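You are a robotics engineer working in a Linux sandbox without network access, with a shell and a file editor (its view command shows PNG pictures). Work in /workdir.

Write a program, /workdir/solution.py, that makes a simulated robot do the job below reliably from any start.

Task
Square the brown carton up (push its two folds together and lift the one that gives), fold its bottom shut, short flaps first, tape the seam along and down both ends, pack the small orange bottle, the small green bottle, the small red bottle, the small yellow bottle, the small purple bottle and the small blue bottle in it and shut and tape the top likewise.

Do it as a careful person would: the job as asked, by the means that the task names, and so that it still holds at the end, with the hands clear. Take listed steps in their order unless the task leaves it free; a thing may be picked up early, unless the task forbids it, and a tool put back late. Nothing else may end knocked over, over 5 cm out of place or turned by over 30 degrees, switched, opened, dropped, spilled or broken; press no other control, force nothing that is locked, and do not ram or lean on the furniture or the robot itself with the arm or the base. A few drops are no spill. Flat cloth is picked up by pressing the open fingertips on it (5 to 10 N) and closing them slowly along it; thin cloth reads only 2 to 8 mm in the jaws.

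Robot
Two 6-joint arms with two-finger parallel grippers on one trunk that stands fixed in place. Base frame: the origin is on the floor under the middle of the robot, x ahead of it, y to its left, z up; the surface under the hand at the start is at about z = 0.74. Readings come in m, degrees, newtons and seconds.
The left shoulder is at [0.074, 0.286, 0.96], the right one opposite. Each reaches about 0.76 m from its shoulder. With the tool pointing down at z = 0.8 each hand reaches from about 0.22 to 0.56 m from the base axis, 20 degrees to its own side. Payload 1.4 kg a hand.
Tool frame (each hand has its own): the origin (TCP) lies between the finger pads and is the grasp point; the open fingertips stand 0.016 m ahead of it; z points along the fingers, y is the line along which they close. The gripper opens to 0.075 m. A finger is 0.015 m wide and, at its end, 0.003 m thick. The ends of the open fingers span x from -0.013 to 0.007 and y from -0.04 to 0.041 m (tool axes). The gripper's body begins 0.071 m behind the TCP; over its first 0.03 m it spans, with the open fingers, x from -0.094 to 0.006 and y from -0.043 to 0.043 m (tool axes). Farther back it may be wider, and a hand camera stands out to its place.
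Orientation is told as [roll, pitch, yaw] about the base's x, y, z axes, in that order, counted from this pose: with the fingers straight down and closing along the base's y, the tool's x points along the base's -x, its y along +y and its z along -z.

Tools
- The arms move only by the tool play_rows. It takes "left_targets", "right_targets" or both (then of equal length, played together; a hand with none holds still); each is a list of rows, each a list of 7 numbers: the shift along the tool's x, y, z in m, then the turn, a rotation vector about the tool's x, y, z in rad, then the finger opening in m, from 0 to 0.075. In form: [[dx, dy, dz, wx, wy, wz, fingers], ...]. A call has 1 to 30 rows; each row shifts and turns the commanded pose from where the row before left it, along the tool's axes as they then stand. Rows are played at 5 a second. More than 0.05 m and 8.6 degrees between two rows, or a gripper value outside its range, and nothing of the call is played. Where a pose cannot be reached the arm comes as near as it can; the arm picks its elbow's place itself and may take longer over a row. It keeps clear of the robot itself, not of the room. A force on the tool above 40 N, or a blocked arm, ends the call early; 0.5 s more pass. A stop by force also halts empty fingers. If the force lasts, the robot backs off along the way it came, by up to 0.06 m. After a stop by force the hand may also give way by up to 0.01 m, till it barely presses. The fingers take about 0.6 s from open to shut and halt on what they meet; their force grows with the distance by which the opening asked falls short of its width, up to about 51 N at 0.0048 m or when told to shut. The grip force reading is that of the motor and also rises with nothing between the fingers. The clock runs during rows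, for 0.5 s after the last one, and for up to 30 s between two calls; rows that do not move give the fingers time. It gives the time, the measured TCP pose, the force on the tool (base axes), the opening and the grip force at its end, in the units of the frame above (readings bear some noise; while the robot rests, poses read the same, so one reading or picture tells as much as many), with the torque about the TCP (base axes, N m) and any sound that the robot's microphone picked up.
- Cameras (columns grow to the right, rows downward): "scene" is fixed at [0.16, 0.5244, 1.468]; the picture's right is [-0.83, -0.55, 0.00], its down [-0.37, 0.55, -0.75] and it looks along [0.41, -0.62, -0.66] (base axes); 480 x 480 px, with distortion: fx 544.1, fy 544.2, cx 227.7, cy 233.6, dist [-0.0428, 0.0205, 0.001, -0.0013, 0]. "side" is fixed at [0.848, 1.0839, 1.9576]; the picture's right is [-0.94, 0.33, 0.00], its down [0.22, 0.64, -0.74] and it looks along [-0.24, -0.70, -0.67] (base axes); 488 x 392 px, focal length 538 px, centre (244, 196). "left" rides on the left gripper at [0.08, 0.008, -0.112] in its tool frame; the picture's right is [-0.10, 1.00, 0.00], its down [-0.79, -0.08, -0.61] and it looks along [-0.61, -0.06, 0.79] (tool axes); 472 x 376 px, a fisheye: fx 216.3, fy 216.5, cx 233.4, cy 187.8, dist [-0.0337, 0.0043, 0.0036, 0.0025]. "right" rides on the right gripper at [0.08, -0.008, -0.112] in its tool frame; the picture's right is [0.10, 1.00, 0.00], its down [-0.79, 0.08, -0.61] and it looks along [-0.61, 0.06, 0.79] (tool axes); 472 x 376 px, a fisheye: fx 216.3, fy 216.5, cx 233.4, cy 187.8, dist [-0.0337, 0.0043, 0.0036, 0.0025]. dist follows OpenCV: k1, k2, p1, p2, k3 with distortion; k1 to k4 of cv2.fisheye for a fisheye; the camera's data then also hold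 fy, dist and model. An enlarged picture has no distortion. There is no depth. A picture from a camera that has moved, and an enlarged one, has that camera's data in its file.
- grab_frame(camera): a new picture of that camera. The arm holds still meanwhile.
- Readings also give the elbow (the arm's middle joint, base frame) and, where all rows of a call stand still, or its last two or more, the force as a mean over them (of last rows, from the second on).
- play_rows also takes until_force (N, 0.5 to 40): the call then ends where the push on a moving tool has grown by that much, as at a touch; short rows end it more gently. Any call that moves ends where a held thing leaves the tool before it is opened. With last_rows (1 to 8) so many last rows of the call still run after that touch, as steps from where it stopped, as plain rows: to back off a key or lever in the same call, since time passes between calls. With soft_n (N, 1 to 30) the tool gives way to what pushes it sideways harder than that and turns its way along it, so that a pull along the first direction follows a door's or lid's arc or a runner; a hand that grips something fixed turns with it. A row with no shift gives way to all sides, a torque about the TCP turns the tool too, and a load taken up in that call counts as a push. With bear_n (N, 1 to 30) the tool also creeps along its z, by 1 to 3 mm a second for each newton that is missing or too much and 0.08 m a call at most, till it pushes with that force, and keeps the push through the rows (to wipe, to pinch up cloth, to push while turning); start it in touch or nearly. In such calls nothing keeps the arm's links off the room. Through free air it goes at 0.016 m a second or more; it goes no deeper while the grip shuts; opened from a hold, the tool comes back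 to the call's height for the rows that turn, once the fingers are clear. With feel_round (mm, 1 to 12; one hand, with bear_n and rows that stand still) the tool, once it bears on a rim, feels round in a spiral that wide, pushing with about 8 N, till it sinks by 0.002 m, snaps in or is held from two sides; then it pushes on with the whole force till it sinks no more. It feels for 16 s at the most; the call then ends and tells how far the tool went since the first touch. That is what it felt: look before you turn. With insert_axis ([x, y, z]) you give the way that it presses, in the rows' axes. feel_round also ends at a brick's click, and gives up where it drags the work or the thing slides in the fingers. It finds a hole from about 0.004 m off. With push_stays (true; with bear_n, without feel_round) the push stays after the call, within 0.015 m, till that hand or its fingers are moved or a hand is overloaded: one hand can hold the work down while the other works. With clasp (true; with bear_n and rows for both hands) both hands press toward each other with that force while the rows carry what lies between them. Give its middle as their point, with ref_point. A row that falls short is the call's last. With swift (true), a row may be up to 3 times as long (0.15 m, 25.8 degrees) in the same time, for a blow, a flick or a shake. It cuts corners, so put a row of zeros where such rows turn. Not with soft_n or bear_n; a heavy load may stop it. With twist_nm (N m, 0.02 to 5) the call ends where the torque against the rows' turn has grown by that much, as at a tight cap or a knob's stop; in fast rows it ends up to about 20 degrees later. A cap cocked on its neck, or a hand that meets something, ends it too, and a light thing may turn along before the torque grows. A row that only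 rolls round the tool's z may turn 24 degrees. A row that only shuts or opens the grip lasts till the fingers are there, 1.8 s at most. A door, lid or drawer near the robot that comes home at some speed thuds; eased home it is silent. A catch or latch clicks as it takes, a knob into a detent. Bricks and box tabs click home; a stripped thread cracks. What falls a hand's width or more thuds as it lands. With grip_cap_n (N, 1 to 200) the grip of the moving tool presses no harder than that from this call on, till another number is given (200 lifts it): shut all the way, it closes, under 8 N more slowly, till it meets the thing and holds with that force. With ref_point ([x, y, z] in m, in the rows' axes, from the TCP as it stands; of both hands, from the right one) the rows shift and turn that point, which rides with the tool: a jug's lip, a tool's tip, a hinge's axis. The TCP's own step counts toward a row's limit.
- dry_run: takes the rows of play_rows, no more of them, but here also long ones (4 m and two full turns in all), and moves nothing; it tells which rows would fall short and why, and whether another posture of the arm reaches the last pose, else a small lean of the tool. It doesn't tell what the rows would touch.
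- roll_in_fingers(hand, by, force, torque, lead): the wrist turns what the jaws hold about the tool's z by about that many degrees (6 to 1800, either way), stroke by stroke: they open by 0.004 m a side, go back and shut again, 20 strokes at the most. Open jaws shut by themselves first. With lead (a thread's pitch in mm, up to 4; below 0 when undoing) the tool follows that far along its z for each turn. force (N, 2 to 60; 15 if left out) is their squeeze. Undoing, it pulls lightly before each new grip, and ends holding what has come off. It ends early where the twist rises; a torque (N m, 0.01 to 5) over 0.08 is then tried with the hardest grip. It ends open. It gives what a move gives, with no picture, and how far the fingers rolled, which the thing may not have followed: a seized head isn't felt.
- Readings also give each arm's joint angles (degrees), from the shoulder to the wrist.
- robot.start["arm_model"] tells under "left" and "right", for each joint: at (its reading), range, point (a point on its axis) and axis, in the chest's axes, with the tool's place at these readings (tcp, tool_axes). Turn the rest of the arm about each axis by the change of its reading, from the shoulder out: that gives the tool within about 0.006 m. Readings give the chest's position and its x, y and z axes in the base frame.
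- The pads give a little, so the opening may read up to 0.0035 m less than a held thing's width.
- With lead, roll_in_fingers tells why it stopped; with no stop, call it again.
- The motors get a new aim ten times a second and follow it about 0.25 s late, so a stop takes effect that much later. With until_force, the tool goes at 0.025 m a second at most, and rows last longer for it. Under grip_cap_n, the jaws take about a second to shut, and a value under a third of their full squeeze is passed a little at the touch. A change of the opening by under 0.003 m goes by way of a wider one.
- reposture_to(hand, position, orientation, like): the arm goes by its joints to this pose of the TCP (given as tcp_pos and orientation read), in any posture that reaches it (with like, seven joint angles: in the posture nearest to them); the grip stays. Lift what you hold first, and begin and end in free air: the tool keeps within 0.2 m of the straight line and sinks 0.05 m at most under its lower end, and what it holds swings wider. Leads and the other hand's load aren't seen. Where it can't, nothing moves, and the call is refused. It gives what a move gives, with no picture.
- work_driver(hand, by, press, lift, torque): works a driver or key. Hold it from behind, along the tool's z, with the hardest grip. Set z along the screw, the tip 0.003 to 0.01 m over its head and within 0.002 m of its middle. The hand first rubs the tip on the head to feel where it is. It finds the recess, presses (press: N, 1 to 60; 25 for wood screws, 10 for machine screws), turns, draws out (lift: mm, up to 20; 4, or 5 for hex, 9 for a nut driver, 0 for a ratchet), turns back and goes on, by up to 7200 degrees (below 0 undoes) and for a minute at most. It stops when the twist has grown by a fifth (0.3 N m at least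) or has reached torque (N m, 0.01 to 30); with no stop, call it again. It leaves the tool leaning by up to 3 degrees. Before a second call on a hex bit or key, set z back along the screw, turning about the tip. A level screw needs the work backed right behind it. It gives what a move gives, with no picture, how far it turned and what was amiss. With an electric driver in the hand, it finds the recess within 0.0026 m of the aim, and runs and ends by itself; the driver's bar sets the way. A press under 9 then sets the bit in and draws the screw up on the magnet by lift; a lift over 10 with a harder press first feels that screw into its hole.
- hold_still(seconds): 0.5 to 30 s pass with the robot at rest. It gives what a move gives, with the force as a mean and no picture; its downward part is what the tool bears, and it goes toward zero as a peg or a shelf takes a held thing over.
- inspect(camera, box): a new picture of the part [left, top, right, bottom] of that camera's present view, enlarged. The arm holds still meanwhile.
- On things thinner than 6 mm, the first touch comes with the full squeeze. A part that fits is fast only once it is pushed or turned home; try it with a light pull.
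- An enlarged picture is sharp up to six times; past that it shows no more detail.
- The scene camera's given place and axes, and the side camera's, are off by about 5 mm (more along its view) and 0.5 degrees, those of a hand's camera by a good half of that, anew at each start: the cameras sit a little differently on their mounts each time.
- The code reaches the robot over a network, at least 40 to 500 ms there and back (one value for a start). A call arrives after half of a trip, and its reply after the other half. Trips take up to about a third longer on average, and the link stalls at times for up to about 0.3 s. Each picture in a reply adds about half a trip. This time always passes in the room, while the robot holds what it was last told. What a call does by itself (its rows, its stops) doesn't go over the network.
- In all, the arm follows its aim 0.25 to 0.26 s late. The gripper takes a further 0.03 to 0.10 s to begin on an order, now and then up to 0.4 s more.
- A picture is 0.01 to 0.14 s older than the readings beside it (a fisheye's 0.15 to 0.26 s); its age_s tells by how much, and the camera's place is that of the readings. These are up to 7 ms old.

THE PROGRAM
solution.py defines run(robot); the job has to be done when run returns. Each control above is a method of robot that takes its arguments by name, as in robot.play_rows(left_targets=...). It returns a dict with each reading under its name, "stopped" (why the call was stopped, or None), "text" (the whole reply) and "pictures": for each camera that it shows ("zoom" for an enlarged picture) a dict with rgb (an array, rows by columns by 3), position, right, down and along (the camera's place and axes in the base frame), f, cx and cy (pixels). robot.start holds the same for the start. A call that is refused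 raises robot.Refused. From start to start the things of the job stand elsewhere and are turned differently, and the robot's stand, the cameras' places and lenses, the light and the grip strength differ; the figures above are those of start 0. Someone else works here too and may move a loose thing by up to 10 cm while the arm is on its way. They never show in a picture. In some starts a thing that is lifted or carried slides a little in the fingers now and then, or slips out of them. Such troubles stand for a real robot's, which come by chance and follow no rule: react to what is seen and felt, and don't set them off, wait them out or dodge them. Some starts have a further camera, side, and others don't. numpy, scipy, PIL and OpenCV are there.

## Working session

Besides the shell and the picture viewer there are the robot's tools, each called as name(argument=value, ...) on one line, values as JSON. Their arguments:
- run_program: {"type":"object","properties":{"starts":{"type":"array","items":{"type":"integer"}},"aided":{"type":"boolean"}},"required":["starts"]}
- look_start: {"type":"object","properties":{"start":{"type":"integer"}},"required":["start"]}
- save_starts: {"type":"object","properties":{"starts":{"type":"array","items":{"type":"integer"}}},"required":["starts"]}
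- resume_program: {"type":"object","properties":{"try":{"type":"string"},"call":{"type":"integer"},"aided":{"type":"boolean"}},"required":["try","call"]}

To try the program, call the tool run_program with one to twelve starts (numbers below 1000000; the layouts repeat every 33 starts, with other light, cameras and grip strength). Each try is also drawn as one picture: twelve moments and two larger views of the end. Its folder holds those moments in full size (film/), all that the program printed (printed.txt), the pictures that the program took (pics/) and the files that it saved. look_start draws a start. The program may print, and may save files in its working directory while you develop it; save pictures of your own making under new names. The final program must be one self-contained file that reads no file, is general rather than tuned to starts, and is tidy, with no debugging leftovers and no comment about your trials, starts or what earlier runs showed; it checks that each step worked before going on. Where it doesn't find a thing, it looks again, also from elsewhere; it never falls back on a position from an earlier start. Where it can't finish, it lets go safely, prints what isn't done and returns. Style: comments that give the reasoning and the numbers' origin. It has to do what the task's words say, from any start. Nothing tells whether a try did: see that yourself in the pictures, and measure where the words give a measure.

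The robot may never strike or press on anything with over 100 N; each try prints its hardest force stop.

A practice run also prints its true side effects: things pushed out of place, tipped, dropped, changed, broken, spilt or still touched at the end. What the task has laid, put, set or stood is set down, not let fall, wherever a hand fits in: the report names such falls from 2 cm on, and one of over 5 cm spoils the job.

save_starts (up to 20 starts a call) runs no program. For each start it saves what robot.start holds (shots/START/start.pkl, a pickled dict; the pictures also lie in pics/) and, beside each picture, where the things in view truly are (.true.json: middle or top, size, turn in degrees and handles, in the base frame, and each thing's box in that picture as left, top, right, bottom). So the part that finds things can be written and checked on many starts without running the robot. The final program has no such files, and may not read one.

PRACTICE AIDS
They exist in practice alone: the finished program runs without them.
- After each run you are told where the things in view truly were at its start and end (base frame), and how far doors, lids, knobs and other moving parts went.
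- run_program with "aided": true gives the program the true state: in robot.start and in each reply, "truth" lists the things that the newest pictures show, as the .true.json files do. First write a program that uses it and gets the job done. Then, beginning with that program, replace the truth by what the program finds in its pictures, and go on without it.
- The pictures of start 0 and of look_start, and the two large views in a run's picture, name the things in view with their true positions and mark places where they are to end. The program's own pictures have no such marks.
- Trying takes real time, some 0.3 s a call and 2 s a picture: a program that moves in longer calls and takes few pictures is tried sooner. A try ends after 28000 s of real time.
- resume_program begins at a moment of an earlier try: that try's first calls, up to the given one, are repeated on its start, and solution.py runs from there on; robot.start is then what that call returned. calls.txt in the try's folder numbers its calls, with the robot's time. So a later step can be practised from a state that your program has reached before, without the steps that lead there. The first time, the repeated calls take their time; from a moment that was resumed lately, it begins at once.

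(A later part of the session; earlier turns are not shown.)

run_program(starts=[14,16,21,25,7,8,15,19], aided=true)

```text
start 14: the program ran to its end; ended at 1467 s after 845 calls; force stops 0; side effects: none; picture: runs/059_start14/film.png
truly, at the start (base frame, m): brown carton middle [0.396, -0.028, 0.742], turned -2.0 degrees; small orange bottle middle [0.636, -0.356, 0.793], turned -66.0 degrees; brown carton inside top [0.394, -0.085, 0.798], turned -2.0 degrees; small green bottle middle [0.354, -0.329, 0.793], turned 156.0 degrees; small red bottle middle [0.519, -0.384, 0.793], turned -69.0 degrees; small yellow bottle middle [0.445, -0.221, 0.793], turned -47.0 degrees; small purple bottle middle [0.358, -0.455, 0.793], turned 166.0 degrees; small blue bottle middle [0.532, -0.292, 0.793], turned 179.0 degrees; blue tape gun middle [0.443, 0.252, 0.769], turned -1.0 degrees; folded blue t-shirt middle [0.395, 0.515, 0.771], turned -179.0 degrees; folded white t-shirt middle [0.401, 0.51, 0.75], turned 179.0 degrees; brown carton left bottom flap middle [0.368, -0.114, 0.748], turned to 0.0 degrees (shut 90.0, open 0.0); brown carton left top flap middle [0.374, 0.06, 0.748], turned to 0.0 degrees (shut 90.0, open 0.0); brown carton front bottom flap middle [0.393, -0.119, 0.742], turned to 0.0 degrees (shut 90.0, open 0.0); brown carton front top flap middle [0.399, 0.063, 0.742], turned to 0.0 degrees (shut 90.0, open 0.0); brown carton back bottom flap middle [0.503, -0.123, 0.749], turned to 0.0 degrees (shut 90.0, open 0.0)
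truly, at the end (base frame, m): brown carton middle [0.404, 0.074, 0.804], turned 19.0 degrees; small orange bottle middle [0.465, 0.071, 0.801], turned 25.0 degrees; brown carton inside top [0.422, 0.02, 0.748], turned 19.0 degrees; small green bottle middle [0.48, 0.03, 0.801], turned -89.0 degrees; small red bottle middle [0.369, 0.031, 0.801], turned 65.0 degrees; small yellow bottle middle [0.383, -0.019, 0.801], turned -43.0 degrees; small purple bottle middle [0.409, 0.05, 0.797], turned -10.0 degrees; small blue bottle middle [0.432, 0.014, 0.797], turned -70.0 degrees; folded blue t-shirt middle [0.395, 0.515, 0.771], turned -179.0 degrees; folded white t-shirt middle [0.401, 0.51, 0.75], turned 179.0 degrees; brown carton left top flap middle [0.374, 0.005, 0.863], turned to 89.9 degrees (shut 90.0, open 0.0); brown carton back top flap middle [0.438, -0.005, 0.867], turned to 90.3 degrees (shut 90.0, open 0.0); brown carton left wall middle [0.348, -0.006, 0.804], turned to 86.5 degrees (shut 90.0, open 0.0); brown carton back wall middle [0.447, -0.031, 0.804], turned to 93.5 degrees (shut 90.0, open 0.0)
truly, parts that move: brown carton left bottom flap turns from 90 (shut) to 0 (open) degrees: 0 at the start, -0.6 to 99.5 on the way, 89.6 at the end; brown carton left top flap turns from 90 (shut) to 0 (open) degrees: 0 at the start, -0.2 to 98.5 on the way, 89.9 at the end; brown carton front bottom flap turns from 90 (shut) to 0 (open) degrees: 0 at the start, -2.3 to 90.4 on the way, 90 at the end; brown carton front top flap turns from 90 (shut) to 0 (open) degrees: 0 at the start, -3.6 to 90.4 on the way, 90.2 at the end; brown carton back bottom flap turns from 90 (shut) to 0 (open) degrees: 0 at the start, -114.5 to 90.4 on the way, 90 at the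 end; brown carton left wall turns from 90 (shut) to 0 (open) degrees: 2 at the start, 2 to 135 on the way, 86.5 at the end; brown carton back wall turns from 90 (shut) to 0 (open) degrees: 178 at the start, 45 to 178 on the way, 93.5 at the end; brown carton back top flap turns from 90 (shut) to 0 (open) degrees: 0 at the start, -1.7 to 90.4 on the way, 90.3 at the end

start 16: the program ran to its end; ended at 1466 s after 876 calls; force stops 0; side effects: none; picture: runs/059_start16/film.png
truly, at the start (base frame, m): brown carton middle [0.422, -0.027, 0.742], turned -123.0 degrees; small orange bottle middle [0.551, -0.389, 0.793], turned -177.0 degrees; brown carton inside top [0.374, 0.003, 0.798], turned -123.0 degrees; small green bottle middle [0.293, -0.275, 0.793], turned 11.0 degrees; small red bottle middle [0.45, -0.335, 0.793], turned -41.0 degrees; small yellow bottle middle [0.353, -0.345, 0.793], turned 110.0 degrees; small purple bottle middle [0.351, -0.475, 0.793], turned -109.0 degrees; small blue bottle middle [0.369, -0.257, 0.793], turned -44.0 degrees; blue tape gun middle [0.459, 0.237, 0.769], turned 7.0 degrees; folded blue t-shirt middle [0.395, 0.515, 0.771], turned -179.0 degrees; folded white t-shirt middle [0.401, 0.51, 0.75], turned 179.0 degrees; brown carton back top flap middle [0.438, -0.169, 0.749], turned to 0.0 degrees (shut 90.0, open 0.0); brown carton right wall middle [0.348, -0.141, 0.744], turned to 2.0 degrees (shut 90.0, open 0.0); brown carton left bottom flap middle [0.363, 0.041, 0.748], turned to 0.0 degrees (shut 90.0, open 0.0); brown carton back wall middle [0.362, -0.12, 0.749], turned to 178.0 degrees (shut 90.0, open 0.0); brown carton front bottom flap middle [0.346, 0.022, 0.742], turned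 to 0.0 degrees (shut 90.0, open 0.0)
truly, at the end (base frame, m): brown carton middle [0.388, 0.073, 0.804], turned 22.0 degrees; small orange bottle middle [0.449, 0.072, 0.801], turned -55.0 degrees; brown carton inside top [0.409, 0.02, 0.748], turned 22.0 degrees; small green bottle middle [0.458, 0.03, 0.801], turned 72.0 degrees; small red bottle middle [0.348, 0.023, 0.801], turned 59.0 degrees; small yellow bottle middle [0.371, -0.023, 0.801], turned -135.0 degrees; small purple bottle middle [0.393, 0.048, 0.797], turned 78.0 degrees; small blue bottle middle [0.416, 0.01, 0.797], turned 62.0 degrees; folded blue t-shirt middle [0.395, 0.515, 0.771], turned -179.0 degrees; folded white t-shirt middle [0.401, 0.51, 0.75], turned 179.0 degrees; brown carton left top flap middle [0.359, -0.001, 0.863], turned to 90.0 degrees (shut 90.0, open 0.0); brown carton back top flap middle [0.419, -0.007, 0.867], turned to 90.4 degrees (shut 90.0, open 0.0); brown carton left wall middle [0.333, -0.011, 0.804], turned to 90.5 degrees (shut 90.0, open 0.0); brown carton back wall middle [0.43, -0.033, 0.804], turned to 89.5 degrees (shut 90.0, open 0.0)
truly, parts that move: brown carton back top flap turns from 90 (shut) to 0 (open) degrees: 0 at the start, -0.7 to 90.4 on the way, 90.4 at the end; brown carton right wall turns from 90 (shut) to 0 (open) degrees: 2 at the start, 2 to 135 on the way, 90.5 at the end; brown carton left bottom flap turns from 90 (shut) to 0 (open) degrees: 0 at the start, -1.5 to 96.7 on the way, 89.6 at the end; brown carton back wall turns from 90 (shut) to 0 (open) degrees: 178 at the start, 45 to 178 on the way, 89.5 at the end; brown carton front bottom flap turns from 90 (shut) to 0 (open) degrees: 0 at the start, -2.6 to 90.4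 on the way, 90 at the end; brown carton right bottom flap turns from 90 (shut) to 0 (open) degrees: -0 at the start, -0 to 97.5 on the way, 89.7 at the end; brown carton back bottom flap turns from 90 (shut) to 0 (open) degrees: 0 at the start, -115.2 to 90.4 on the way, 90 at the end; brown carton front top flap turns from 90 (shut) to 0 (open) degrees: 0 at the start, -4 to 90.5 on the way, 90.3 at the end

start 21: the program ran to its end; ended at 1508 s after 746 calls; force stops 0; side effects: order yellow was dropped, not set down; picture: runs/059_start21/film.png
truly, at the start (base frame, m): brown carton middle [0.488, 0.151, 0.742], turned -53.0 degrees; small orange bottle middle [0.653, -0.285, 0.793], turned -25.0 degrees; brown carton inside top [0.443, 0.117, 0.798], turned -53.0 degrees; small green bottle middle [0.452, -0.165, 0.793], turned 65.0 degrees; small red bottle middle [0.479, -0.082, 0.793], turned -73.0 degrees; small yellow bottle middle [0.616, -0.207, 0.793], turned -141.0 degrees; small purple bottle middle [0.426, -0.284, 0.793], turned -119.0 degrees; small blue bottle middle [0.542, -0.178, 0.793], turned 133.0 degrees; brown carton left bottom flap middle [0.403, 0.119, 0.748], turned to 0.0 degrees (shut 90.0, open 0.0); brown carton front bottom flap middle [0.415, 0.097, 0.742], turned to 0.0 degrees (shut 90.0, open 0.0); brown carton back bottom flap middle [0.481, 0.009, 0.749], turned to 0.0 degrees (shut 90.0, open 0.0); brown carton left wall middle [0.473, 0.171, 0.748], turned to 2.0 degrees (shut 90.0, open 0.0); brown carton back wall middle [0.554, 0.063, 0.749], turned to 178.0 degrees (shut 90.0, open 0.0); brown carton left top flap middle [0.543, 0.223, 0.748], turned to 0.0 degrees (shut 90.0, open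 0.0); brown carton front top flap middle [0.561, 0.205, 0.742], turned to 0.0 degrees (shut 90.0, open 0.0); brown carton back top flap middle [0.627, 0.117, 0.749], turned to 0.0 degrees (shut 90.0, open 0.0)
truly, at the end (base frame, m): brown carton middle [0.399, -0.018, 0.804], turned 63.0 degrees; small orange bottle middle [0.447, 0.024, 0.801], turned 125.0 degrees; brown carton inside top [0.45, -0.044, 0.748], turned 63.0 degrees; small green bottle middle [0.489, -0.001, 0.801], turned -163.0 degrees; small red bottle middle [0.4, -0.078, 0.801], turned 6.0 degrees; small yellow bottle middle [0.455, -0.062, 0.767], turned -5.0 degrees; small purple bottle middle [0.426, -0.284, 0.793], turned -119.0 degrees; small blue bottle middle [0.563, -0.339, 0.793], turned 115.0 degrees; brown carton left top flap middle [0.412, -0.117, 0.891], turned to -0.8 degrees (shut 90.0, open 0.0); brown carton left wall middle [0.413, -0.117, 0.804], turned to 89.9 degrees (shut 90.0, open 0.0); brown carton back top flap middle [0.501, -0.07, 0.895], turned to -1.5 degrees (shut 90.0, open 0.0); brown carton front top flap middle [0.399, -0.018, 0.895], turned to -1.4 degrees (shut 90.0, open 0.0); blue tape gun middle [0.378, 0.333, 0.769], turned 69.0 degrees; brown carton left bottom flap middle [0.425, -0.092, 0.745], turned to 89.6 degrees (shut 90.0, open 0.0); brown carton back wall middle [0.5, -0.07, 0.804], turned to 90.1 degrees (shut 90.0, open 0.0); folded blue t-shirt middle [0.495, 0.665, 0.771], turned -179.0 degrees
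truly, parts that move: brown carton left bottom flap turns from 90 (shut) to 0 (open) degrees: 0 at the start, -0.6 to 99.4 on the way, 89.6 at the end; brown carton front bottom flap turns from 90 (shut) to 0 (open) degrees: 0 at the start, -2.2 to 90.4 on the way, 90 at the end; brown carton back bottom flap turns from 90 (shut) to 0 (open) degrees: 0 at the start, -119 to 90.4 on the way, 90 at the end; brown carton left wall turns from 90 (shut) to 0 (open) degrees: 2 at the start, 2 to 135 on the way, 89.9 at the end; brown carton back wall turns from 90 (shut) to 0 (open) degrees: 178 at the start, 45 to 178 on the way, 90.1 at the end; brown carton left top flap turns from 90 (shut) to 0 (open) degrees: 0 at the start, -0.8 to 0 on the way, -0.8 at the end; brown carton front top flap turns from 90 (shut) to 0 (open) degrees: 0 at the start, -1.5 to 1.6 on the way, -1.4 at the end; brown carton back top flap turns from 90 (shut) to 0 (open) degrees: 0 at the start, -1.5 to 0.5 on the way, -1.5 at the end

start 25: the program ran to its end; ended at 1958 s after 1039 calls; force stops 0; side effects: none; picture: runs/059_start25/film.png
truly, at the start (base frame, m): brown carton middle [0.483, 0.126, 0.742], turned -89.0 degrees; small orange bottle middle [0.469, -0.107, 0.793], turned -135.0 degrees; brown carton inside top [0.426, 0.125, 0.798], turned -89.0 degrees; small green bottle middle [0.634, -0.321, 0.793], turned 89.0 degrees; small red bottle middle [0.723, -0.037, 0.793], turned -106.0 degrees; small yellow bottle middle [0.461, -0.271, 0.793], turned 67.0 degrees; small purple bottle middle [0.641, -0.149, 0.793], turned 122.0 degrees; small blue bottle middle [0.589, -0.253, 0.793], turned 19.0 degrees; brown carton back bottom flap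 middle [0.393, 0.015, 0.749], turned to 0.0 degrees (shut 90.0, open 0.0); brown carton right bottom flap middle [0.397, -0.01, 0.744], turned to -0.0 degrees (shut 90.0, open 0.0); brown carton front bottom flap middle [0.392, 0.125, 0.742], turned to 0.0 degrees (shut 90.0, open 0.0); brown carton left bottom flap middle [0.396, 0.15, 0.748], turned to 0.0 degrees (shut 90.0, open 0.0); brown carton back wall middle [0.484, 0.016, 0.749], turned to 178.0 degrees (shut 90.0, open 0.0); brown carton left wall middle [0.483, 0.151, 0.748], turned to 2.0 degrees (shut 90.0, open 0.0); brown carton back top flap middle [0.575, 0.017, 0.749], turned to 0.0 degrees (shut 90.0, open 0.0); brown carton left top flap middle [0.569, 0.152, 0.748], turned to 0.0 degrees (shut 90.0, open 0.0)
truly, at the end (base frame, m): brown carton middle [0.449, 0.036, 0.804], turned 20.0 degrees; small orange bottle middle [0.511, 0.032, 0.801], turned -57.0 degrees; brown carton inside top [0.468, -0.017, 0.748], turned 20.0 degrees; small green bottle middle [0.528, -0.016, 0.801], turned -153.0 degrees; small red bottle middle [0.417, -0.007, 0.801], turned -158.0 degrees; small yellow bottle middle [0.43, -0.062, 0.801], turned 50.0 degrees; small purple bottle middle [0.461, 0.005, 0.797], turned -143.0 degrees; small blue bottle middle [0.478, -0.038, 0.797], turned 122.0 degrees; brown carton left top flap middle [0.42, -0.034, 0.863], turned to 89.8 degrees (shut 90.0, open 0.0); brown carton left wall middle [0.394, -0.045, 0.804], turned to 87.9 degrees (shut 90.0, open 0.0); brown carton back top flap middle [0.482, -0.043, 0.867], turned to 90.3 degrees (shut 90.0, open 0.0); brown carton back wall middle [0.492, -0.069, 0.804], turned to 92.1 degrees (shut 90.0, open 0.0); folded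 blue t-shirt middle [0.545, 0.615, 0.771], turned -179.0 degrees; brown carton front top flap middle [0.459, 0.01, 0.867], turned to 90.2 degrees (shut 90.0, open 0.0); brown carton left bottom flap middle [0.42, -0.034, 0.745], turned to 89.6 degrees (shut 90.0, open 0.0)
truly, parts that move: brown carton back bottom flap turns from 90 (shut) to 0 (open) degrees: 0 at the start, -105.4 to 90.4 on the way, 90 at the end; brown carton right bottom flap turns from 90 (shut) to 0 (open) degrees: -0 at the start, -0 to 105.3 on the way, 89.5 at the end; brown carton front bottom flap turns from 90 (shut) to 0 (open) degrees: 0 at the start, -2.4 to 90.4 on the way, 90 at the end; brown carton left bottom flap turns from 90 (shut) to 0 (open) degrees: 0 at the start, -0.7 to 96.3 on the way, 89.6 at the end; brown carton back wall turns from 90 (shut) to 0 (open) degrees: 178 at the start, 45 to 178 on the way, 92.1 at the end; brown carton left wall turns from 90 (shut) to 0 (open) degrees: 2 at the start, 2 to 135 on the way, 87.9 at the end; brown carton back top flap turns from 90 (shut) to 0 (open) degrees: 0 at the start, -1.2 to 90.4 on the way, 90.3 at the end; brown carton left top flap turns from 90 (shut) to 0 (open) degrees: 0 at the start, 0 to 98.1 on the way, 89.8 at the end

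start 7: the program ran to its end; ended at 250 s after 157 calls; force stops 0; side effects: order orange was dropped, not set down; picture: runs/059_start7/film.png
truly, at the start (base frame, m): brown carton middle [0.516, 0.222, 0.742], turned -89.0 degrees; small orange bottle middle [0.537, -0.028, 0.793], turned -47.0 degrees; brown carton inside top [0.46, 0.221, 0.798], turned -89.0 degrees; small green bottle middle [0.524, -0.229, 0.793], turned -102.0 degrees; small red bottle middle [0.485, -0.144, 0.793], turned -139.0 degrees; small yellow bottle middle [0.625, -0.043, 0.793], turned 105.0 degrees; small purple bottle middle [0.587, -0.113, 0.793], turned 99.0 degrees; small blue bottle middle [0.728, -0.116, 0.793], turned 96.0 degrees; brown carton back bottom flap middle [0.428, 0.11, 0.749], turned to 0.0 degrees (shut 90.0, open 0.0); brown carton front bottom flap middle [0.425, 0.22, 0.742], turned to 0.0 degrees (shut 90.0, open 0.0); brown carton left bottom flap middle [0.429, 0.245, 0.748], turned to 0.0 degrees (shut 90.0, open 0.0); brown carton back wall middle [0.519, 0.112, 0.749], turned to 178.0 degrees (shut 90.0, open 0.0); brown carton left wall middle [0.516, 0.247, 0.748], turned to 2.0 degrees (shut 90.0, open 0.0); brown carton back top flap middle [0.61, 0.114, 0.749], turned to 0.0 degrees (shut 90.0, open 0.0); brown carton left top flap middle [0.602, 0.249, 0.748], turned to 0.0 degrees (shut 90.0, open 0.0); brown carton front top flap middle [0.607, 0.224, 0.742], turned to 0.0 degrees (shut 90.0, open 0.0)
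truly, at the end (base frame, m): brown carton middle [0.516, 0.222, 0.742], turned -89.0 degrees; small orange bottle middle [0.65, -0.226, 0.761], turned -99.0 degrees; brown carton inside top [0.46, 0.221, 0.798], turned -89.0 degrees; small green bottle middle [0.549, -0.267, 0.793], turned -109.0 degrees; small red bottle middle [0.459, -0.282, 0.793], turned -157.0 degrees; small yellow bottle middle [0.625, -0.043, 0.793], turned 105.0 degrees; small purple bottle middle [0.587, -0.113, 0.793], turned 99.0 degrees; small blue bottle middle [0.728, -0.116, 0.793], turned 96.0 degrees
truly, parts that move: brown carton back bottom flap turns from 90 (shut) to 0 (open) degrees: 0 at the start, 0 to 0 on the way, 0 at the end; brown carton front bottom flap turns from 90 (shut) to 0 (open) degrees: 0 at the start, 0 to 0 on the way, 0 at the end; brown carton left bottom flap turns from 90 (shut) to 0 (open) degrees: 0 at the start, 0 to 0 on the way, 0 at the end; brown carton back wall turns from 90 (shut) to 0 (open) degrees: 178 at the start, 178 to 178 on the way, 178 at the end; brown carton left wall turns from 90 (shut) to 0 (open) degrees: 2 at the start, 2 to 2 on the way, 2 at the end; brown carton back top flap turns from 90 (shut) to 0 (open) degrees: 0 at the start, 0 to 0 on the way, 0 at the end; brown carton left top flap turns from 90 (shut) to 0 (open) degrees: 0 at the start, 0 to 0 on the way, 0 at the end; brown carton front top flap turns from 90 (shut) to 0 (open) degrees: 0 at the start, 0 to 0 on the way, 0 at the end

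start 8: the program ran to its end; ended at 1627 s after 945 calls; force stops 0; side effects: none; picture: runs/059_start8/film.png
truly, at the start (base frame, m): brown carton middle [0.412, 0.066, 0.742], turned -88.0 degrees; small orange bottle middle [0.579, -0.192, 0.793], turned -51.0 degrees; brown carton inside top [0.355, 0.064, 0.798], turned -88.0 degrees; small green bottle middle [0.497, -0.247, 0.793], turned -20.0 degrees; small red bottle middle [0.389, -0.208, 0.793], turned -51.0 degrees; small yellow bottle middle [0.411, -0.328, 0.793], turned 84.0 degrees; small purple bottle middle [0.468, -0.171, 0.793], turned -22.0 degrees; small blue bottle middle [0.293, -0.358, 0.793], turned -86.0 degrees; brown carton left bottom flap middle [0.324, 0.088, 0.748], turned to 0.0 degrees (shut 90.0, open 0.0); brown carton front bottom flap middle [0.321, 0.063, 0.742], turned to 0.0 degrees (shut 90.0, open 0.0); brown carton back bottom flap middle [0.324, -0.047, 0.749], turned to 0.0 degrees (shut 90.0, open 0.0); brown carton left wall middle [0.411, 0.091, 0.748], turned to 2.0 degrees (shut 90.0, open 0.0); brown carton back wall middle [0.415, -0.044, 0.749], turned to 178.0 degrees (shut 90.0, open 0.0); brown carton left top flap middle [0.498, 0.093, 0.748], turned to 0.0 degrees (shut 90.0, open 0.0); brown carton front top flap middle [0.502, 0.068, 0.742], turned to 0.0 degrees (shut 90.0, open 0.0); brown carton back top flap middle [0.506, -0.042, 0.749], turned to 0.0 degrees (shut 90.0, open 0.0)
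truly, at the end (base frame, m): brown carton middle [0.383, 0.065, 0.804], turned 26.0 degrees; small orange bottle middle [0.439, 0.067, 0.801], turned 44.0 degrees; brown carton inside top [0.408, 0.015, 0.748], turned 26.0 degrees; small yellow bottle middle [0.371, -0.028, 0.801], turned 4.0 degrees; small purple bottle middle [0.389, 0.041, 0.797], turned 35.0 degrees; small blue bottle middle [0.418, -0.009, 0.797], turned 27.0 degrees; folded blue t-shirt middle [0.345, 0.565, 0.771], turned -179.0 degrees; folded white t-shirt middle [0.351, 0.56, 0.75], turned 179.0 degrees; brown carton left top flap middle [0.36, -0.01, 0.863], turned to 89.9 degrees (shut 90.0, open 0.0); brown carton left wall middle [0.334, -0.022, 0.804], turned to 90.4 degrees (shut 90.0, open 0.0); brown carton back top flap middle [0.42, -0.012, 0.867], turned to 90.3 degrees (shut 90.0, open 0.0); brown carton back wall middle [0.432, -0.037, 0.804], turned to 89.6 degrees (shut 90.0, open 0.0); blue tape gun middle [0.405, 0.288, 0.769], turned 20.0 degrees
truly, parts that move: brown carton left bottom flap turns from 90 (shut) to 0 (open) degrees: 0 at the start, 0 to 95.7 on the way, 89.6 at the end; brown carton front bottom flap turns from 90 (shut) to 0 (open) degrees: 0 at the start, -3 to 90.4 on the way, 90 at the end; brown carton back bottom flap turns from 90 (shut) to 0 (open) degrees: 0 at the start, -117.2 to 90.4 on the way, 90 at the end; brown carton left wall turns from 90 (shut) to 0 (open) degrees: 2 at the start, 2 to 135 on the way, 90.4 at the end; brown carton back wall turns from 90 (shut) to 0 (open) degrees: 178 at the start, 45 to 178 on the way, 89.6 at the end; brown carton left top flap turns from 90 (shut) to 0 (open) degrees: 0 at the start, 0 to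 98.8 on the way, 89.9 at the end; brown carton front top flap turns from 90 (shut) to 0 (open) degrees: 0 at the start, -2.6 to 90.4 on the way, 90.3 at the end; brown carton back top flap turns from 90 (shut) to 0 (open) degrees: 0 at the start, -1.1 to 90.4 on the way, 90.3 at the end

start 15: the program ran to its end; ended at 2123 s after 1200 calls; force stops 0; side effects: none; picture: runs/059_start15/film.png
truly, at the start (base frame, m): brown carton middle [0.398, 0.033, 0.742], turned -108.0 degrees; small orange bottle middle [0.585, -0.178, 0.793], turned -168.0 degrees; brown carton inside top [0.344, 0.051, 0.798], turned -108.0 degrees; small green bottle middle [0.323, -0.258, 0.793], turned 176.0 degrees; small red bottle middle [0.502, -0.167, 0.793], turned -89.0 degrees; small yellow bottle middle [0.452, -0.247, 0.793], turned -144.0 degrees; small purple bottle middle [0.519, -0.357, 0.793], turned -19.0 degrees; small blue bottle middle [0.422, -0.33, 0.793], turned -62.0 degrees; brown carton back bottom flap middle [0.278, -0.043, 0.749], turned to 0.0 degrees (shut 90.0, open 0.0); brown carton front bottom flap middle [0.312, 0.061, 0.742], turned to 0.0 degrees (shut 90.0, open 0.0); brown carton back wall middle [0.364, -0.071, 0.749], turned to 178.0 degrees (shut 90.0, open 0.0); brown carton left bottom flap middle [0.323, 0.084, 0.748], turned to 0.0 degrees (shut 90.0, open 0.0); brown carton right wall middle [0.356, -0.095, 0.744], turned to 2.0 degrees (shut 90.0, open 0.0); brown carton left wall middle [0.406, 0.057, 0.748], turned to 2.0 degrees (shut 90.0, open 0.0); brown carton back top flap middle [0.45, -0.099, 0.749], turned to 0.0 degrees (shut 90.0, open 0.0); brown carton front top flap middle [0.484, 0.005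, 0.742], turned to 0.0 degrees (shut 90.0, open 0.0)
truly, at the end (base frame, m): brown carton middle [0.393, 0.076, 0.804], turned 26.0 degrees; small orange bottle middle [0.454, 0.08, 0.801], turned -68.0 degrees; brown carton inside top [0.418, 0.025, 0.748], turned 26.0 degrees; small green bottle middle [0.475, 0.043, 0.801], turned -100.0 degrees; small red bottle middle [0.363, 0.028, 0.801], turned 11.0 degrees; small yellow bottle middle [0.392, -0.025, 0.801], turned -117.0 degrees; small purple bottle middle [0.404, 0.048, 0.797], turned 105.0 degrees; small blue bottle middle [0.436, 0.004, 0.797], turned 58.0 degrees; folded blue t-shirt middle [0.395, 0.565, 0.771], turned -179.0 degrees; folded white t-shirt middle [0.401, 0.56, 0.75], turned 179.0 degrees; blue tape gun middle [0.316, 0.265, 0.769], turned 52.0 degrees; brown carton left top flap middle [0.371, 0.003, 0.863], turned to 89.9 degrees (shut 90.0, open 0.0); brown carton left wall middle [0.346, -0.01, 0.804], turned to 88.3 degrees (shut 90.0, open 0.0); brown carton back top flap middle [0.433, 0.001, 0.867], turned to 90.3 degrees (shut 90.0, open 0.0); brown carton back wall middle [0.445, -0.025, 0.804], turned to 91.7 degrees (shut 90.0, open 0.0)
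truly, parts that move: brown carton back bottom flap turns from 90 (shut) to 0 (open) degrees: 0 at the start, -113.5 to 90.4 on the way, 90 at the end; brown carton front bottom flap turns from 90 (shut) to 0 (open) degrees: 0 at the start, -4.4 to 90.4 on the way, 90 at the end; brown carton back wall turns from 90 (shut) to 0 (open) degrees: 178 at the start, 45 to 178 on the way, 91.7 at the end; brown carton left bottom flap turns from 90 (shut) to 0 (open) degrees: 0 at the start, -0.9 to 97.5 on the way, 89.6 at the end; brown carton right wall turns from 90 (shut) to 0 (open) degrees: 2 at the start, 2 to 135 on the way, 88.3 at the end; brown carton left wall turns from 90 (shut) to 0 (open) degrees: 2 at the start, 2 to 135 on the way, 88.3 at the end; brown carton back top flap turns from 90 (shut) to 0 (open) degrees: 0 at the start, -1.4 to 90.5 on the way, 90.3 at the end; brown carton front top flap turns from 90 (shut) to 0 (open) degrees: 0 at the start, -2.7 to 90.4 on the way, 90.3 at the end

start 19: the program ran to its end; ended at 1292 s after 803 calls; force stops 0; side effects: none; picture: runs/059_start19/film.png
truly, at the start (base frame, m): brown carton middle [0.447, 0.135, 0.742], turned -85.0 degrees; small orange bottle middle [0.331, -0.147, 0.793], turned -22.0 degrees; brown carton inside top [0.391, 0.129, 0.798], turned -85.0 degrees; small green bottle middle [0.441, -0.141, 0.793], turned 24.0 degrees; small red bottle middle [0.509, -0.13, 0.793], turned 82.0 degrees; small yellow bottle middle [0.325, -0.246, 0.793], turned 143.0 degrees; small purple bottle middle [0.576, -0.177, 0.793], turned 88.0 degrees; small blue bottle middle [0.538, -0.236, 0.793], turned -3.0 degrees; brown carton back bottom flap middle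 [0.366, 0.017, 0.749], turned to 0.0 degrees (shut 90.0, open 0.0); brown carton front bottom flap middle [0.357, 0.126, 0.742], turned to 0.0 degrees (shut 90.0, open 0.0); brown carton left bottom flap middle [0.358, 0.152, 0.748], turned to 0.0 degrees (shut 90.0, open 0.0); brown carton back wall middle [0.457, 0.025, 0.749], turned to 178.0 degrees (shut 90.0, open 0.0); brown carton right wall middle [0.459, 0.0, 0.744], turned to 2.0 degrees (shut 90.0, open 0.0); brown carton left wall middle [0.445, 0.16, 0.748], turned to 2.0 degrees (shut 90.0, open 0.0); brown carton back top flap middle [0.547, 0.033, 0.749], turned to 0.0 degrees (shut 90.0, open 0.0); brown carton left top flap middle [0.531, 0.167, 0.748], turned to 0.0 degrees (shut 90.0, open 0.0)
truly, at the end (base frame, m): brown carton middle [0.396, 0.076, 0.804], turned 23.0 degrees; small orange bottle middle [0.456, 0.072, 0.801], turned 57.0 degrees; brown carton inside top [0.419, 0.024, 0.748], turned 23.0 degrees; small green bottle middle [0.47, 0.029, 0.801], turned 126.0 degrees; small red bottle middle [0.357, 0.03, 0.801], turned -179.0 degrees; small yellow bottle middle [0.382, -0.024, 0.801], turned 150.0 degrees; small purple bottle middle [0.402, 0.052, 0.797], turned 170.0 degrees; small blue bottle middle [0.423, 0.005, 0.797], turned 99.0 degrees; folded blue t-shirt middle [0.395, 0.615, 0.771], turned -179.0 degrees; folded white t-shirt middle [0.401, 0.61, 0.75], turned 179.0 degrees; brown carton left top flap middle [0.37, 0.003, 0.863], turned to 89.9 degrees (shut 90.0, open 0.0); brown carton left wall middle [0.344, -0.008, 0.804], turned to 89.5 degrees (shut 90.0, open 0.0); brown carton back top flap middle [0.431, -0.002, 0.867], turned to 90.3 degrees (shut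 90.0, open 0.0); brown carton back wall middle [0.442, -0.028, 0.804], turned to 90.5 degrees (shut 90.0, open 0.0); blue tape gun middle [0.475, 0.352, 0.769], turned -6.0 degrees
truly, parts that move: brown carton back bottom flap turns from 90 (shut) to 0 (open) degrees: 0 at the start, -118.7 to 90.4 on the way, 90 at the end; brown carton front bottom flap turns from 90 (shut) to 0 (open) degrees: 0 at the start, -1.4 to 90.4 on the way, 90 at the end; brown carton left bottom flap turns from 90 (shut) to 0 (open) degrees: 0 at the start, 0 to 96.4 on the way, 89.6 at the end; brown carton back wall turns from 90 (shut) to 0 (open) degrees: 178 at the start, 45 to 178 on the way, 90.5 at the end; brown carton right wall turns from 90 (shut) to 0 (open) degrees: 2 at the start, 2 to 135 on the way, 89.5 at the end; brown carton left wall turns from 90 (shut) to 0 (open) degrees: 2 at the start, 2 to 135 on the way, 89.5 at the end; brown carton back top flap turns from 90 (shut) to 0 (open) degrees: 0 at the start, -0.5 to 90.4 on the way, 90.3 at the end; brown carton left top flap turns from 90 (shut) to 0 (open) degrees: 0 at the start, 0 to 97.4 on the way, 89.9 at the end
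```

```bash
cd /workdir; cp -r src src_059; for s in 14 16 21 25 7 8 15 19; do echo "--- $s"; grep -h '^==\|Trouble\|GAVE\|CRASH' runs/059_start$s/out.txt | cut -c1-90 | tr '\n' '|'; echo; done; cat runs/059_start21/printed.txt | head
```

```text
--- 14
== 0survey @1 t=1|== 1square_up @20 t=31|== 1raised @139 t=206|== 2shut @179 t=316|== 3turn_over @408 t=697|== 4pack @458 t=783|== 5shut @627 t=1100|== 6return_gun @821 t=1418|== 7next @845 t=1467|
--- 16
== 0survey @1 t=1|== 1square_up @20 t=29|== 1raised @107 t=157|== 2shut @143 t=260|== 3turn_over @362 t=606|== 4pack @410 t=686|Trouble: the held thing left the tool.|Trouble: the held thing left the tool.|== 5shut @644 t=1106|== 6return_gun @857 t=1425|== 7next @876 t=1466|
--- 21
== 0survey @1 t=1|== 1square_up @25 t=45|== 1raised @183 t=310|== 2shut @228 t=424|== 3turn_over @456 t=815|== 4pack @497 t=904|Trouble: the held thing left the tool.|Trouble: a pose was out of reach.|Trouble: a pose was out of reach.|Trouble: a pose was out of reach.|GAVE UP|
--- 25
== 0survey @1 t=1|== 1square_up @20 t=35|Trouble: the held thing left the tool.|== 1raised @172 t=314|== 2shut @214 t=426|Trouble: the held thing left the tool.|== 3turn_over @454 t=848|== 4pack @494 t=930|Trouble: the held thing left the tool.|== 5shut @693 t=1308|Trouble: the strip of tape is broken or too short.|== 6return_gun @1021 t=1916|== 7next @1039 t=1958|
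--- 7
== 0survey @1 t=1|== 1square_up @20 t=30|Trouble: the held thing left the tool.|Trouble: the orange bottle is not to be seen.|Trouble: the orange bottle is not to be seen.|Trouble: the orange bottle is not to be seen.|GAVE UP|
--- 8
== 0survey @1 t=1|== 1square_up @23 t=39|== 1raised @99 t=167|== 2shut @140 t=274|== 3turn_over @372 t=640|== 4pack @421 t=723|Trouble: the held thing left the tool.|== 5shut @676 t=1180|Trouble: the held thing left the tool.|== 6return_gun @926 t=1586|== 7next @945 t=1627|
--- 15
== 0survey @1 t=1|== 1square_up @20 t=33|== 1raised @114 t=180|== 2shut @153 t=285|== 3turn_over @384 t=641|== 4pack @433 t=722|== 5shut @596 t=1011|Trouble: the strip of tape is broken or too short.|Trouble: the strip of tape is broken or too short.|Trouble: the strip of tape is broken or too short.|Trouble: the strip of tape is broken or too short.|GAVE UP|
--- 19
== 0survey @1 t=1|== 1square_up @20 t=30|== 1raised @125 t=203|== 2shut @165 t=304|== 3turn_over @368 t=608|== 4pack @416 t=681|== 5shut @581 t=966|== 6return_gun @786 t=1253|== 7next @803 t=1292|
```

```bash
cd /workdir; tools/o 59 21 'gripped yellow' 210 | tail -42 | head -70
```

```text
 limit right [-15. -63. 178. -90. 52. 15.]
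 anchored left 673 [. .1] None
 anchored right 676 [. .138] None
 limit right [-16. -61. 175. -83. 54. 14.]
 refind None .94 .94
 look#678 s q0.94 K(.439 -.054 .869; -118) 90 0 2 0 -2 90 90 90 90 err(-9 -9 2; -1)
 look#683 slr q0.91 K(.439 -.054 .868; -118) 89 -1 0 -1 -1 90 90 90 90 err(-10 -9 2; -1) [ 2.3 -1.2 1. -.6 .6 -4.9] [-2. 1.3 -1. 5.2 -.8 -4.3]
 spot#685 right p(-16 -7; 1.02) b(-21 -7; 1.03)
 look#689 sr q0.94 K(.439 -.055 .869; -118) 89 0 1 -1 1 90 90 90 90 err(-10 -9 2; -1) [-1.9 1.2 -.7 4.6 -.9 -4.6]
 spot#690 scene b(-20 -14; 1.05) p(-17 -11; 1.04)
 spot#691 right p(-17 -13; 1.04)
 tight travel right 80 [array([170. 55. 275. 73.]) array([ -22. -58. 124. -1056.])]
 limit right [ 9. 87. -247. 114. 48. 13.]
 parted 696 [. 7.] [-8. 2.]
 parted 698 [ . 38.] [-8. 2.]
!! 698 ['right arm can: row 1 (row 1: joint 3 at its end (1 is at the shoulder); short by .035 m and 7.0 degrees)'] [.1513 .002 ]
Trouble: a pose was out of reach.
end #698 | l e(-1 1 -5; 1 0 0) F(-.2 .5 .5) w74.9 | r e(-0 0 0; 0 0 0) F(.8 .4 .2) | C [.399 -.018 .804] y63 t90 W90 fB90 lB90
 limit right [ -2. -67. 174. -78. 59. -4.]
 limit right [-18. -64. 178. -96. 52. 14.]
 anchored left 708 [.001 .1 ] None
 anchored right 711 [. .141] None
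 limit right [-18. -61. 175. -89. 53. 12.]
 refind None .94 .94
 look#713 s q0.94 K(.439 -.055 .869; -118) 90 0 2 0 -2 90 90 90 90 err(-10 -9 2; -1)
 look#718 slr q0.88 K(.438 -.054 .868; -118) 89 -2 0 -1 -1 90 90 90 90 err(-11 -9 2; -1) [ 2.4 -1.3 .9 -.4 .7 -4.7] [-2. 1.1 -.7 4.9 -.9 -4.4]
 spot#720 right p(-16 -7; 1.02) b(-21 -7; 1.03)
 look#724 sr q0.93 K(.438 -.055 .869; -118) 90 0 1 -1 1 90 90 90 90 err(-10 -9 2; -1) [-1.9 1.1 -.4 4.4 -1. -4.6]
 spot#725 scene b(-20 -14; 1.04) p(-17 -12; 1.04)
 spot#726 right p(-17 -13; 1.04)
 tight travel right 79 [array([170. 55. 275. 73.]) array([ -21. -57. 125. -1048.])]
 limit right [ 9. 87. -245. 114. 48. 13.]
 parted 731 [ . 38.] [-8. 2.]
!! 731 ['right arm can: row 26 (row 26: joint 3 at its end (1 is at the shoulder); short by .022 m and 4.0 degrees)'] [.2025 .0005]
Trouble: a pose was out of reach.
end #731 | l e(-1 3 -3; 0 0 0) F(.3 -.7 1.9) w74.9 | r e(-0 0 0; 0 0 0) F(-.8 .0 .0) | C [.399 -.018 .804] y63 t90 W90 fB90 lB90
 limit right [ 7. -79. 174. -75. 64. -8.]
 limit right [ -19. -71. 179. -103. 58. 21.]
 anchored left 741 [. .1] None
 anchored right 744 [.001 .267] None
 limit right [-19. -68. 176. -96. 59. 19.]
GAVE UP
```

```bash
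cd /workdir; tools/o 59 21 '== 4pack' 210 | sed -n '/gripped yellow/,/limit right/p' | head -40; ls runs/059_start21/pics | tail -60 | head -30 | tr '\n' ' '
```

```text
gripped yellow #609 | r e(16 -2 -10; -1 -3 0) F(.0 -.2 .1) w32.0 | C [.421 .073 .804] y25 t90 bB90 W90 lB90
 stow [.053 .028 . ] 23 [ 2.5 -7.5] 90 [. .] 1
 look#614 sr q0.86 K(.436 .011 .868; -157) 90 0 2 0 -2 90 90 90 90 err(-7 -10 2; -2) [-2. 1.7 -1.6 5.7 -.5 -3.7]
 look#616 r q0.89 K(.436 .012 .868; -157) 90 1 2 0 -2 90 90 90 90 err(-8 -8 2; -2) [-2.1 1.5 -1.8 5.8 -.4 -3.7]
in #621 | r e(10 2 -32; 0 -1 0) F(-2.2 -1.7 -1.6) w32.0 | C [.421 .073 .804] y25 t90 bB90 W90
in #622 | r e(9 3 -10; 1 -1 0) F(.0 -1.4 .1) w32.0 | C [.421 .073 .804] y25 t90 bB90 W90
 look#623 r q0.89 K(.436 .013 .869; -157) 90 1 2 0 -2 90 90 90 90 err(-7 -8 2; -2) [-2.2 1.4 -1.7 5.8 -.4 -3.8]
in #624 | r e(1 -1 -7; 0 -1 -1) F(-1.6 -.8 -.5) w32.0 | C [.414 .07 .804] y23 t90 bB90 W90 fB90 lB90
in #625 | r e(2 0 -5; 0 -1 -1) F(-.2 -.3 2.4) w32.0 | C [.414 .07 .804] y23 t90 bB90 W90 fB90 lB90
down #626 | r e(2 0 -1; 0 -1 -1) F(.6 -.5 9.9) w32.0 | C [.414 .07 .804] y23 t90 bB90 W90 fB90 lB90
 look#631 sr q0.79 K(.428 .007 .869; -158) 90 1 2 -1 -2 90 90 90 90 err(-6 -10 2; -1) [-2.1 1.6 -1.6 5.8 -.5 -3.7]
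 packed o(-58 -39 -68; t0) g(-68 7 -68; t0) r(42 -34 -68; t0) y(-5 -3 21; t3)
 noted [30. 26. -.]
!! 632 stopped in row 11 (right hand): the held thing left the tool; the commanded pose is now the measured one [] [.347 .0975]
Trouble: the held thing left the tool.
end #632 | l e(-0 0 0; 0 0 0) F(-.7 .1 -.1) w74.9 | r e(-0 0 0; 0 0 0) F(-.9 .3 -.1) w41.7 | C [.399 -.018 .804] y63 t90 bB90 W90 lB90
 anchored left 639 [. .1] None
 anchored right 641 [.001 . ] None
 refind None .38 .38
 refind scene .38 .94
 refind scene .94 .94
 look#643 s q0.94 K(.440 -.054 .868; -118) 90 0 2 0 -3 90 90 90 90 err(-9 -9 2; -1)
 look#648 slr q0.9 K(.439 -.054 .868; -118) 89 -1 1 -1 -1 90 90 90 90 err(-9 -9 2; -1) [ 2.3 -1.2 1. -1. .5 -5.3] [-2. 1.5 -1.5 5.7 -.6 -3.9]
 spot#650 right p(-17 -7; 1.02) b(-23 -8; 1.03)
 look#654 sr q0.93 K(.439 -.055 .869; -118) 89 0 1 -1 1 90 90 90 90 err(-10 -9 2; -1) [-1.8 1.4 -1. 4.9 -.8 -4.5]
 spot#655 scene b(-19 -14; 1.04) p(-17 -11; 1.04)
 spot#656 right p(-17 -13; 1.04)
 tight travel right 80 [array([170. 56. 276. 74.]) array([ -22. -58. 125. -1054.])]
 limit right [ 9. 87. -247. 114. 48. 13.]
702_right.json 702_right.png 710_zoom.json 710_zoom.png 711_left.json 711_left.png 712_right.json 712_right.png 725_scene.json 725_scene.png 728_scene.json 728_scene.png 729_left.json 729_left.png 730_right.json 730_right.png 731_left.json 731_left.png 732_right.json 732_right.png 735_scene.json 735_scene.png 736_right.json 736_right.png 737_scene.json 737_scene.png 738_right.json 738_right.png 746_zoom.json 746_zoom.png 
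```

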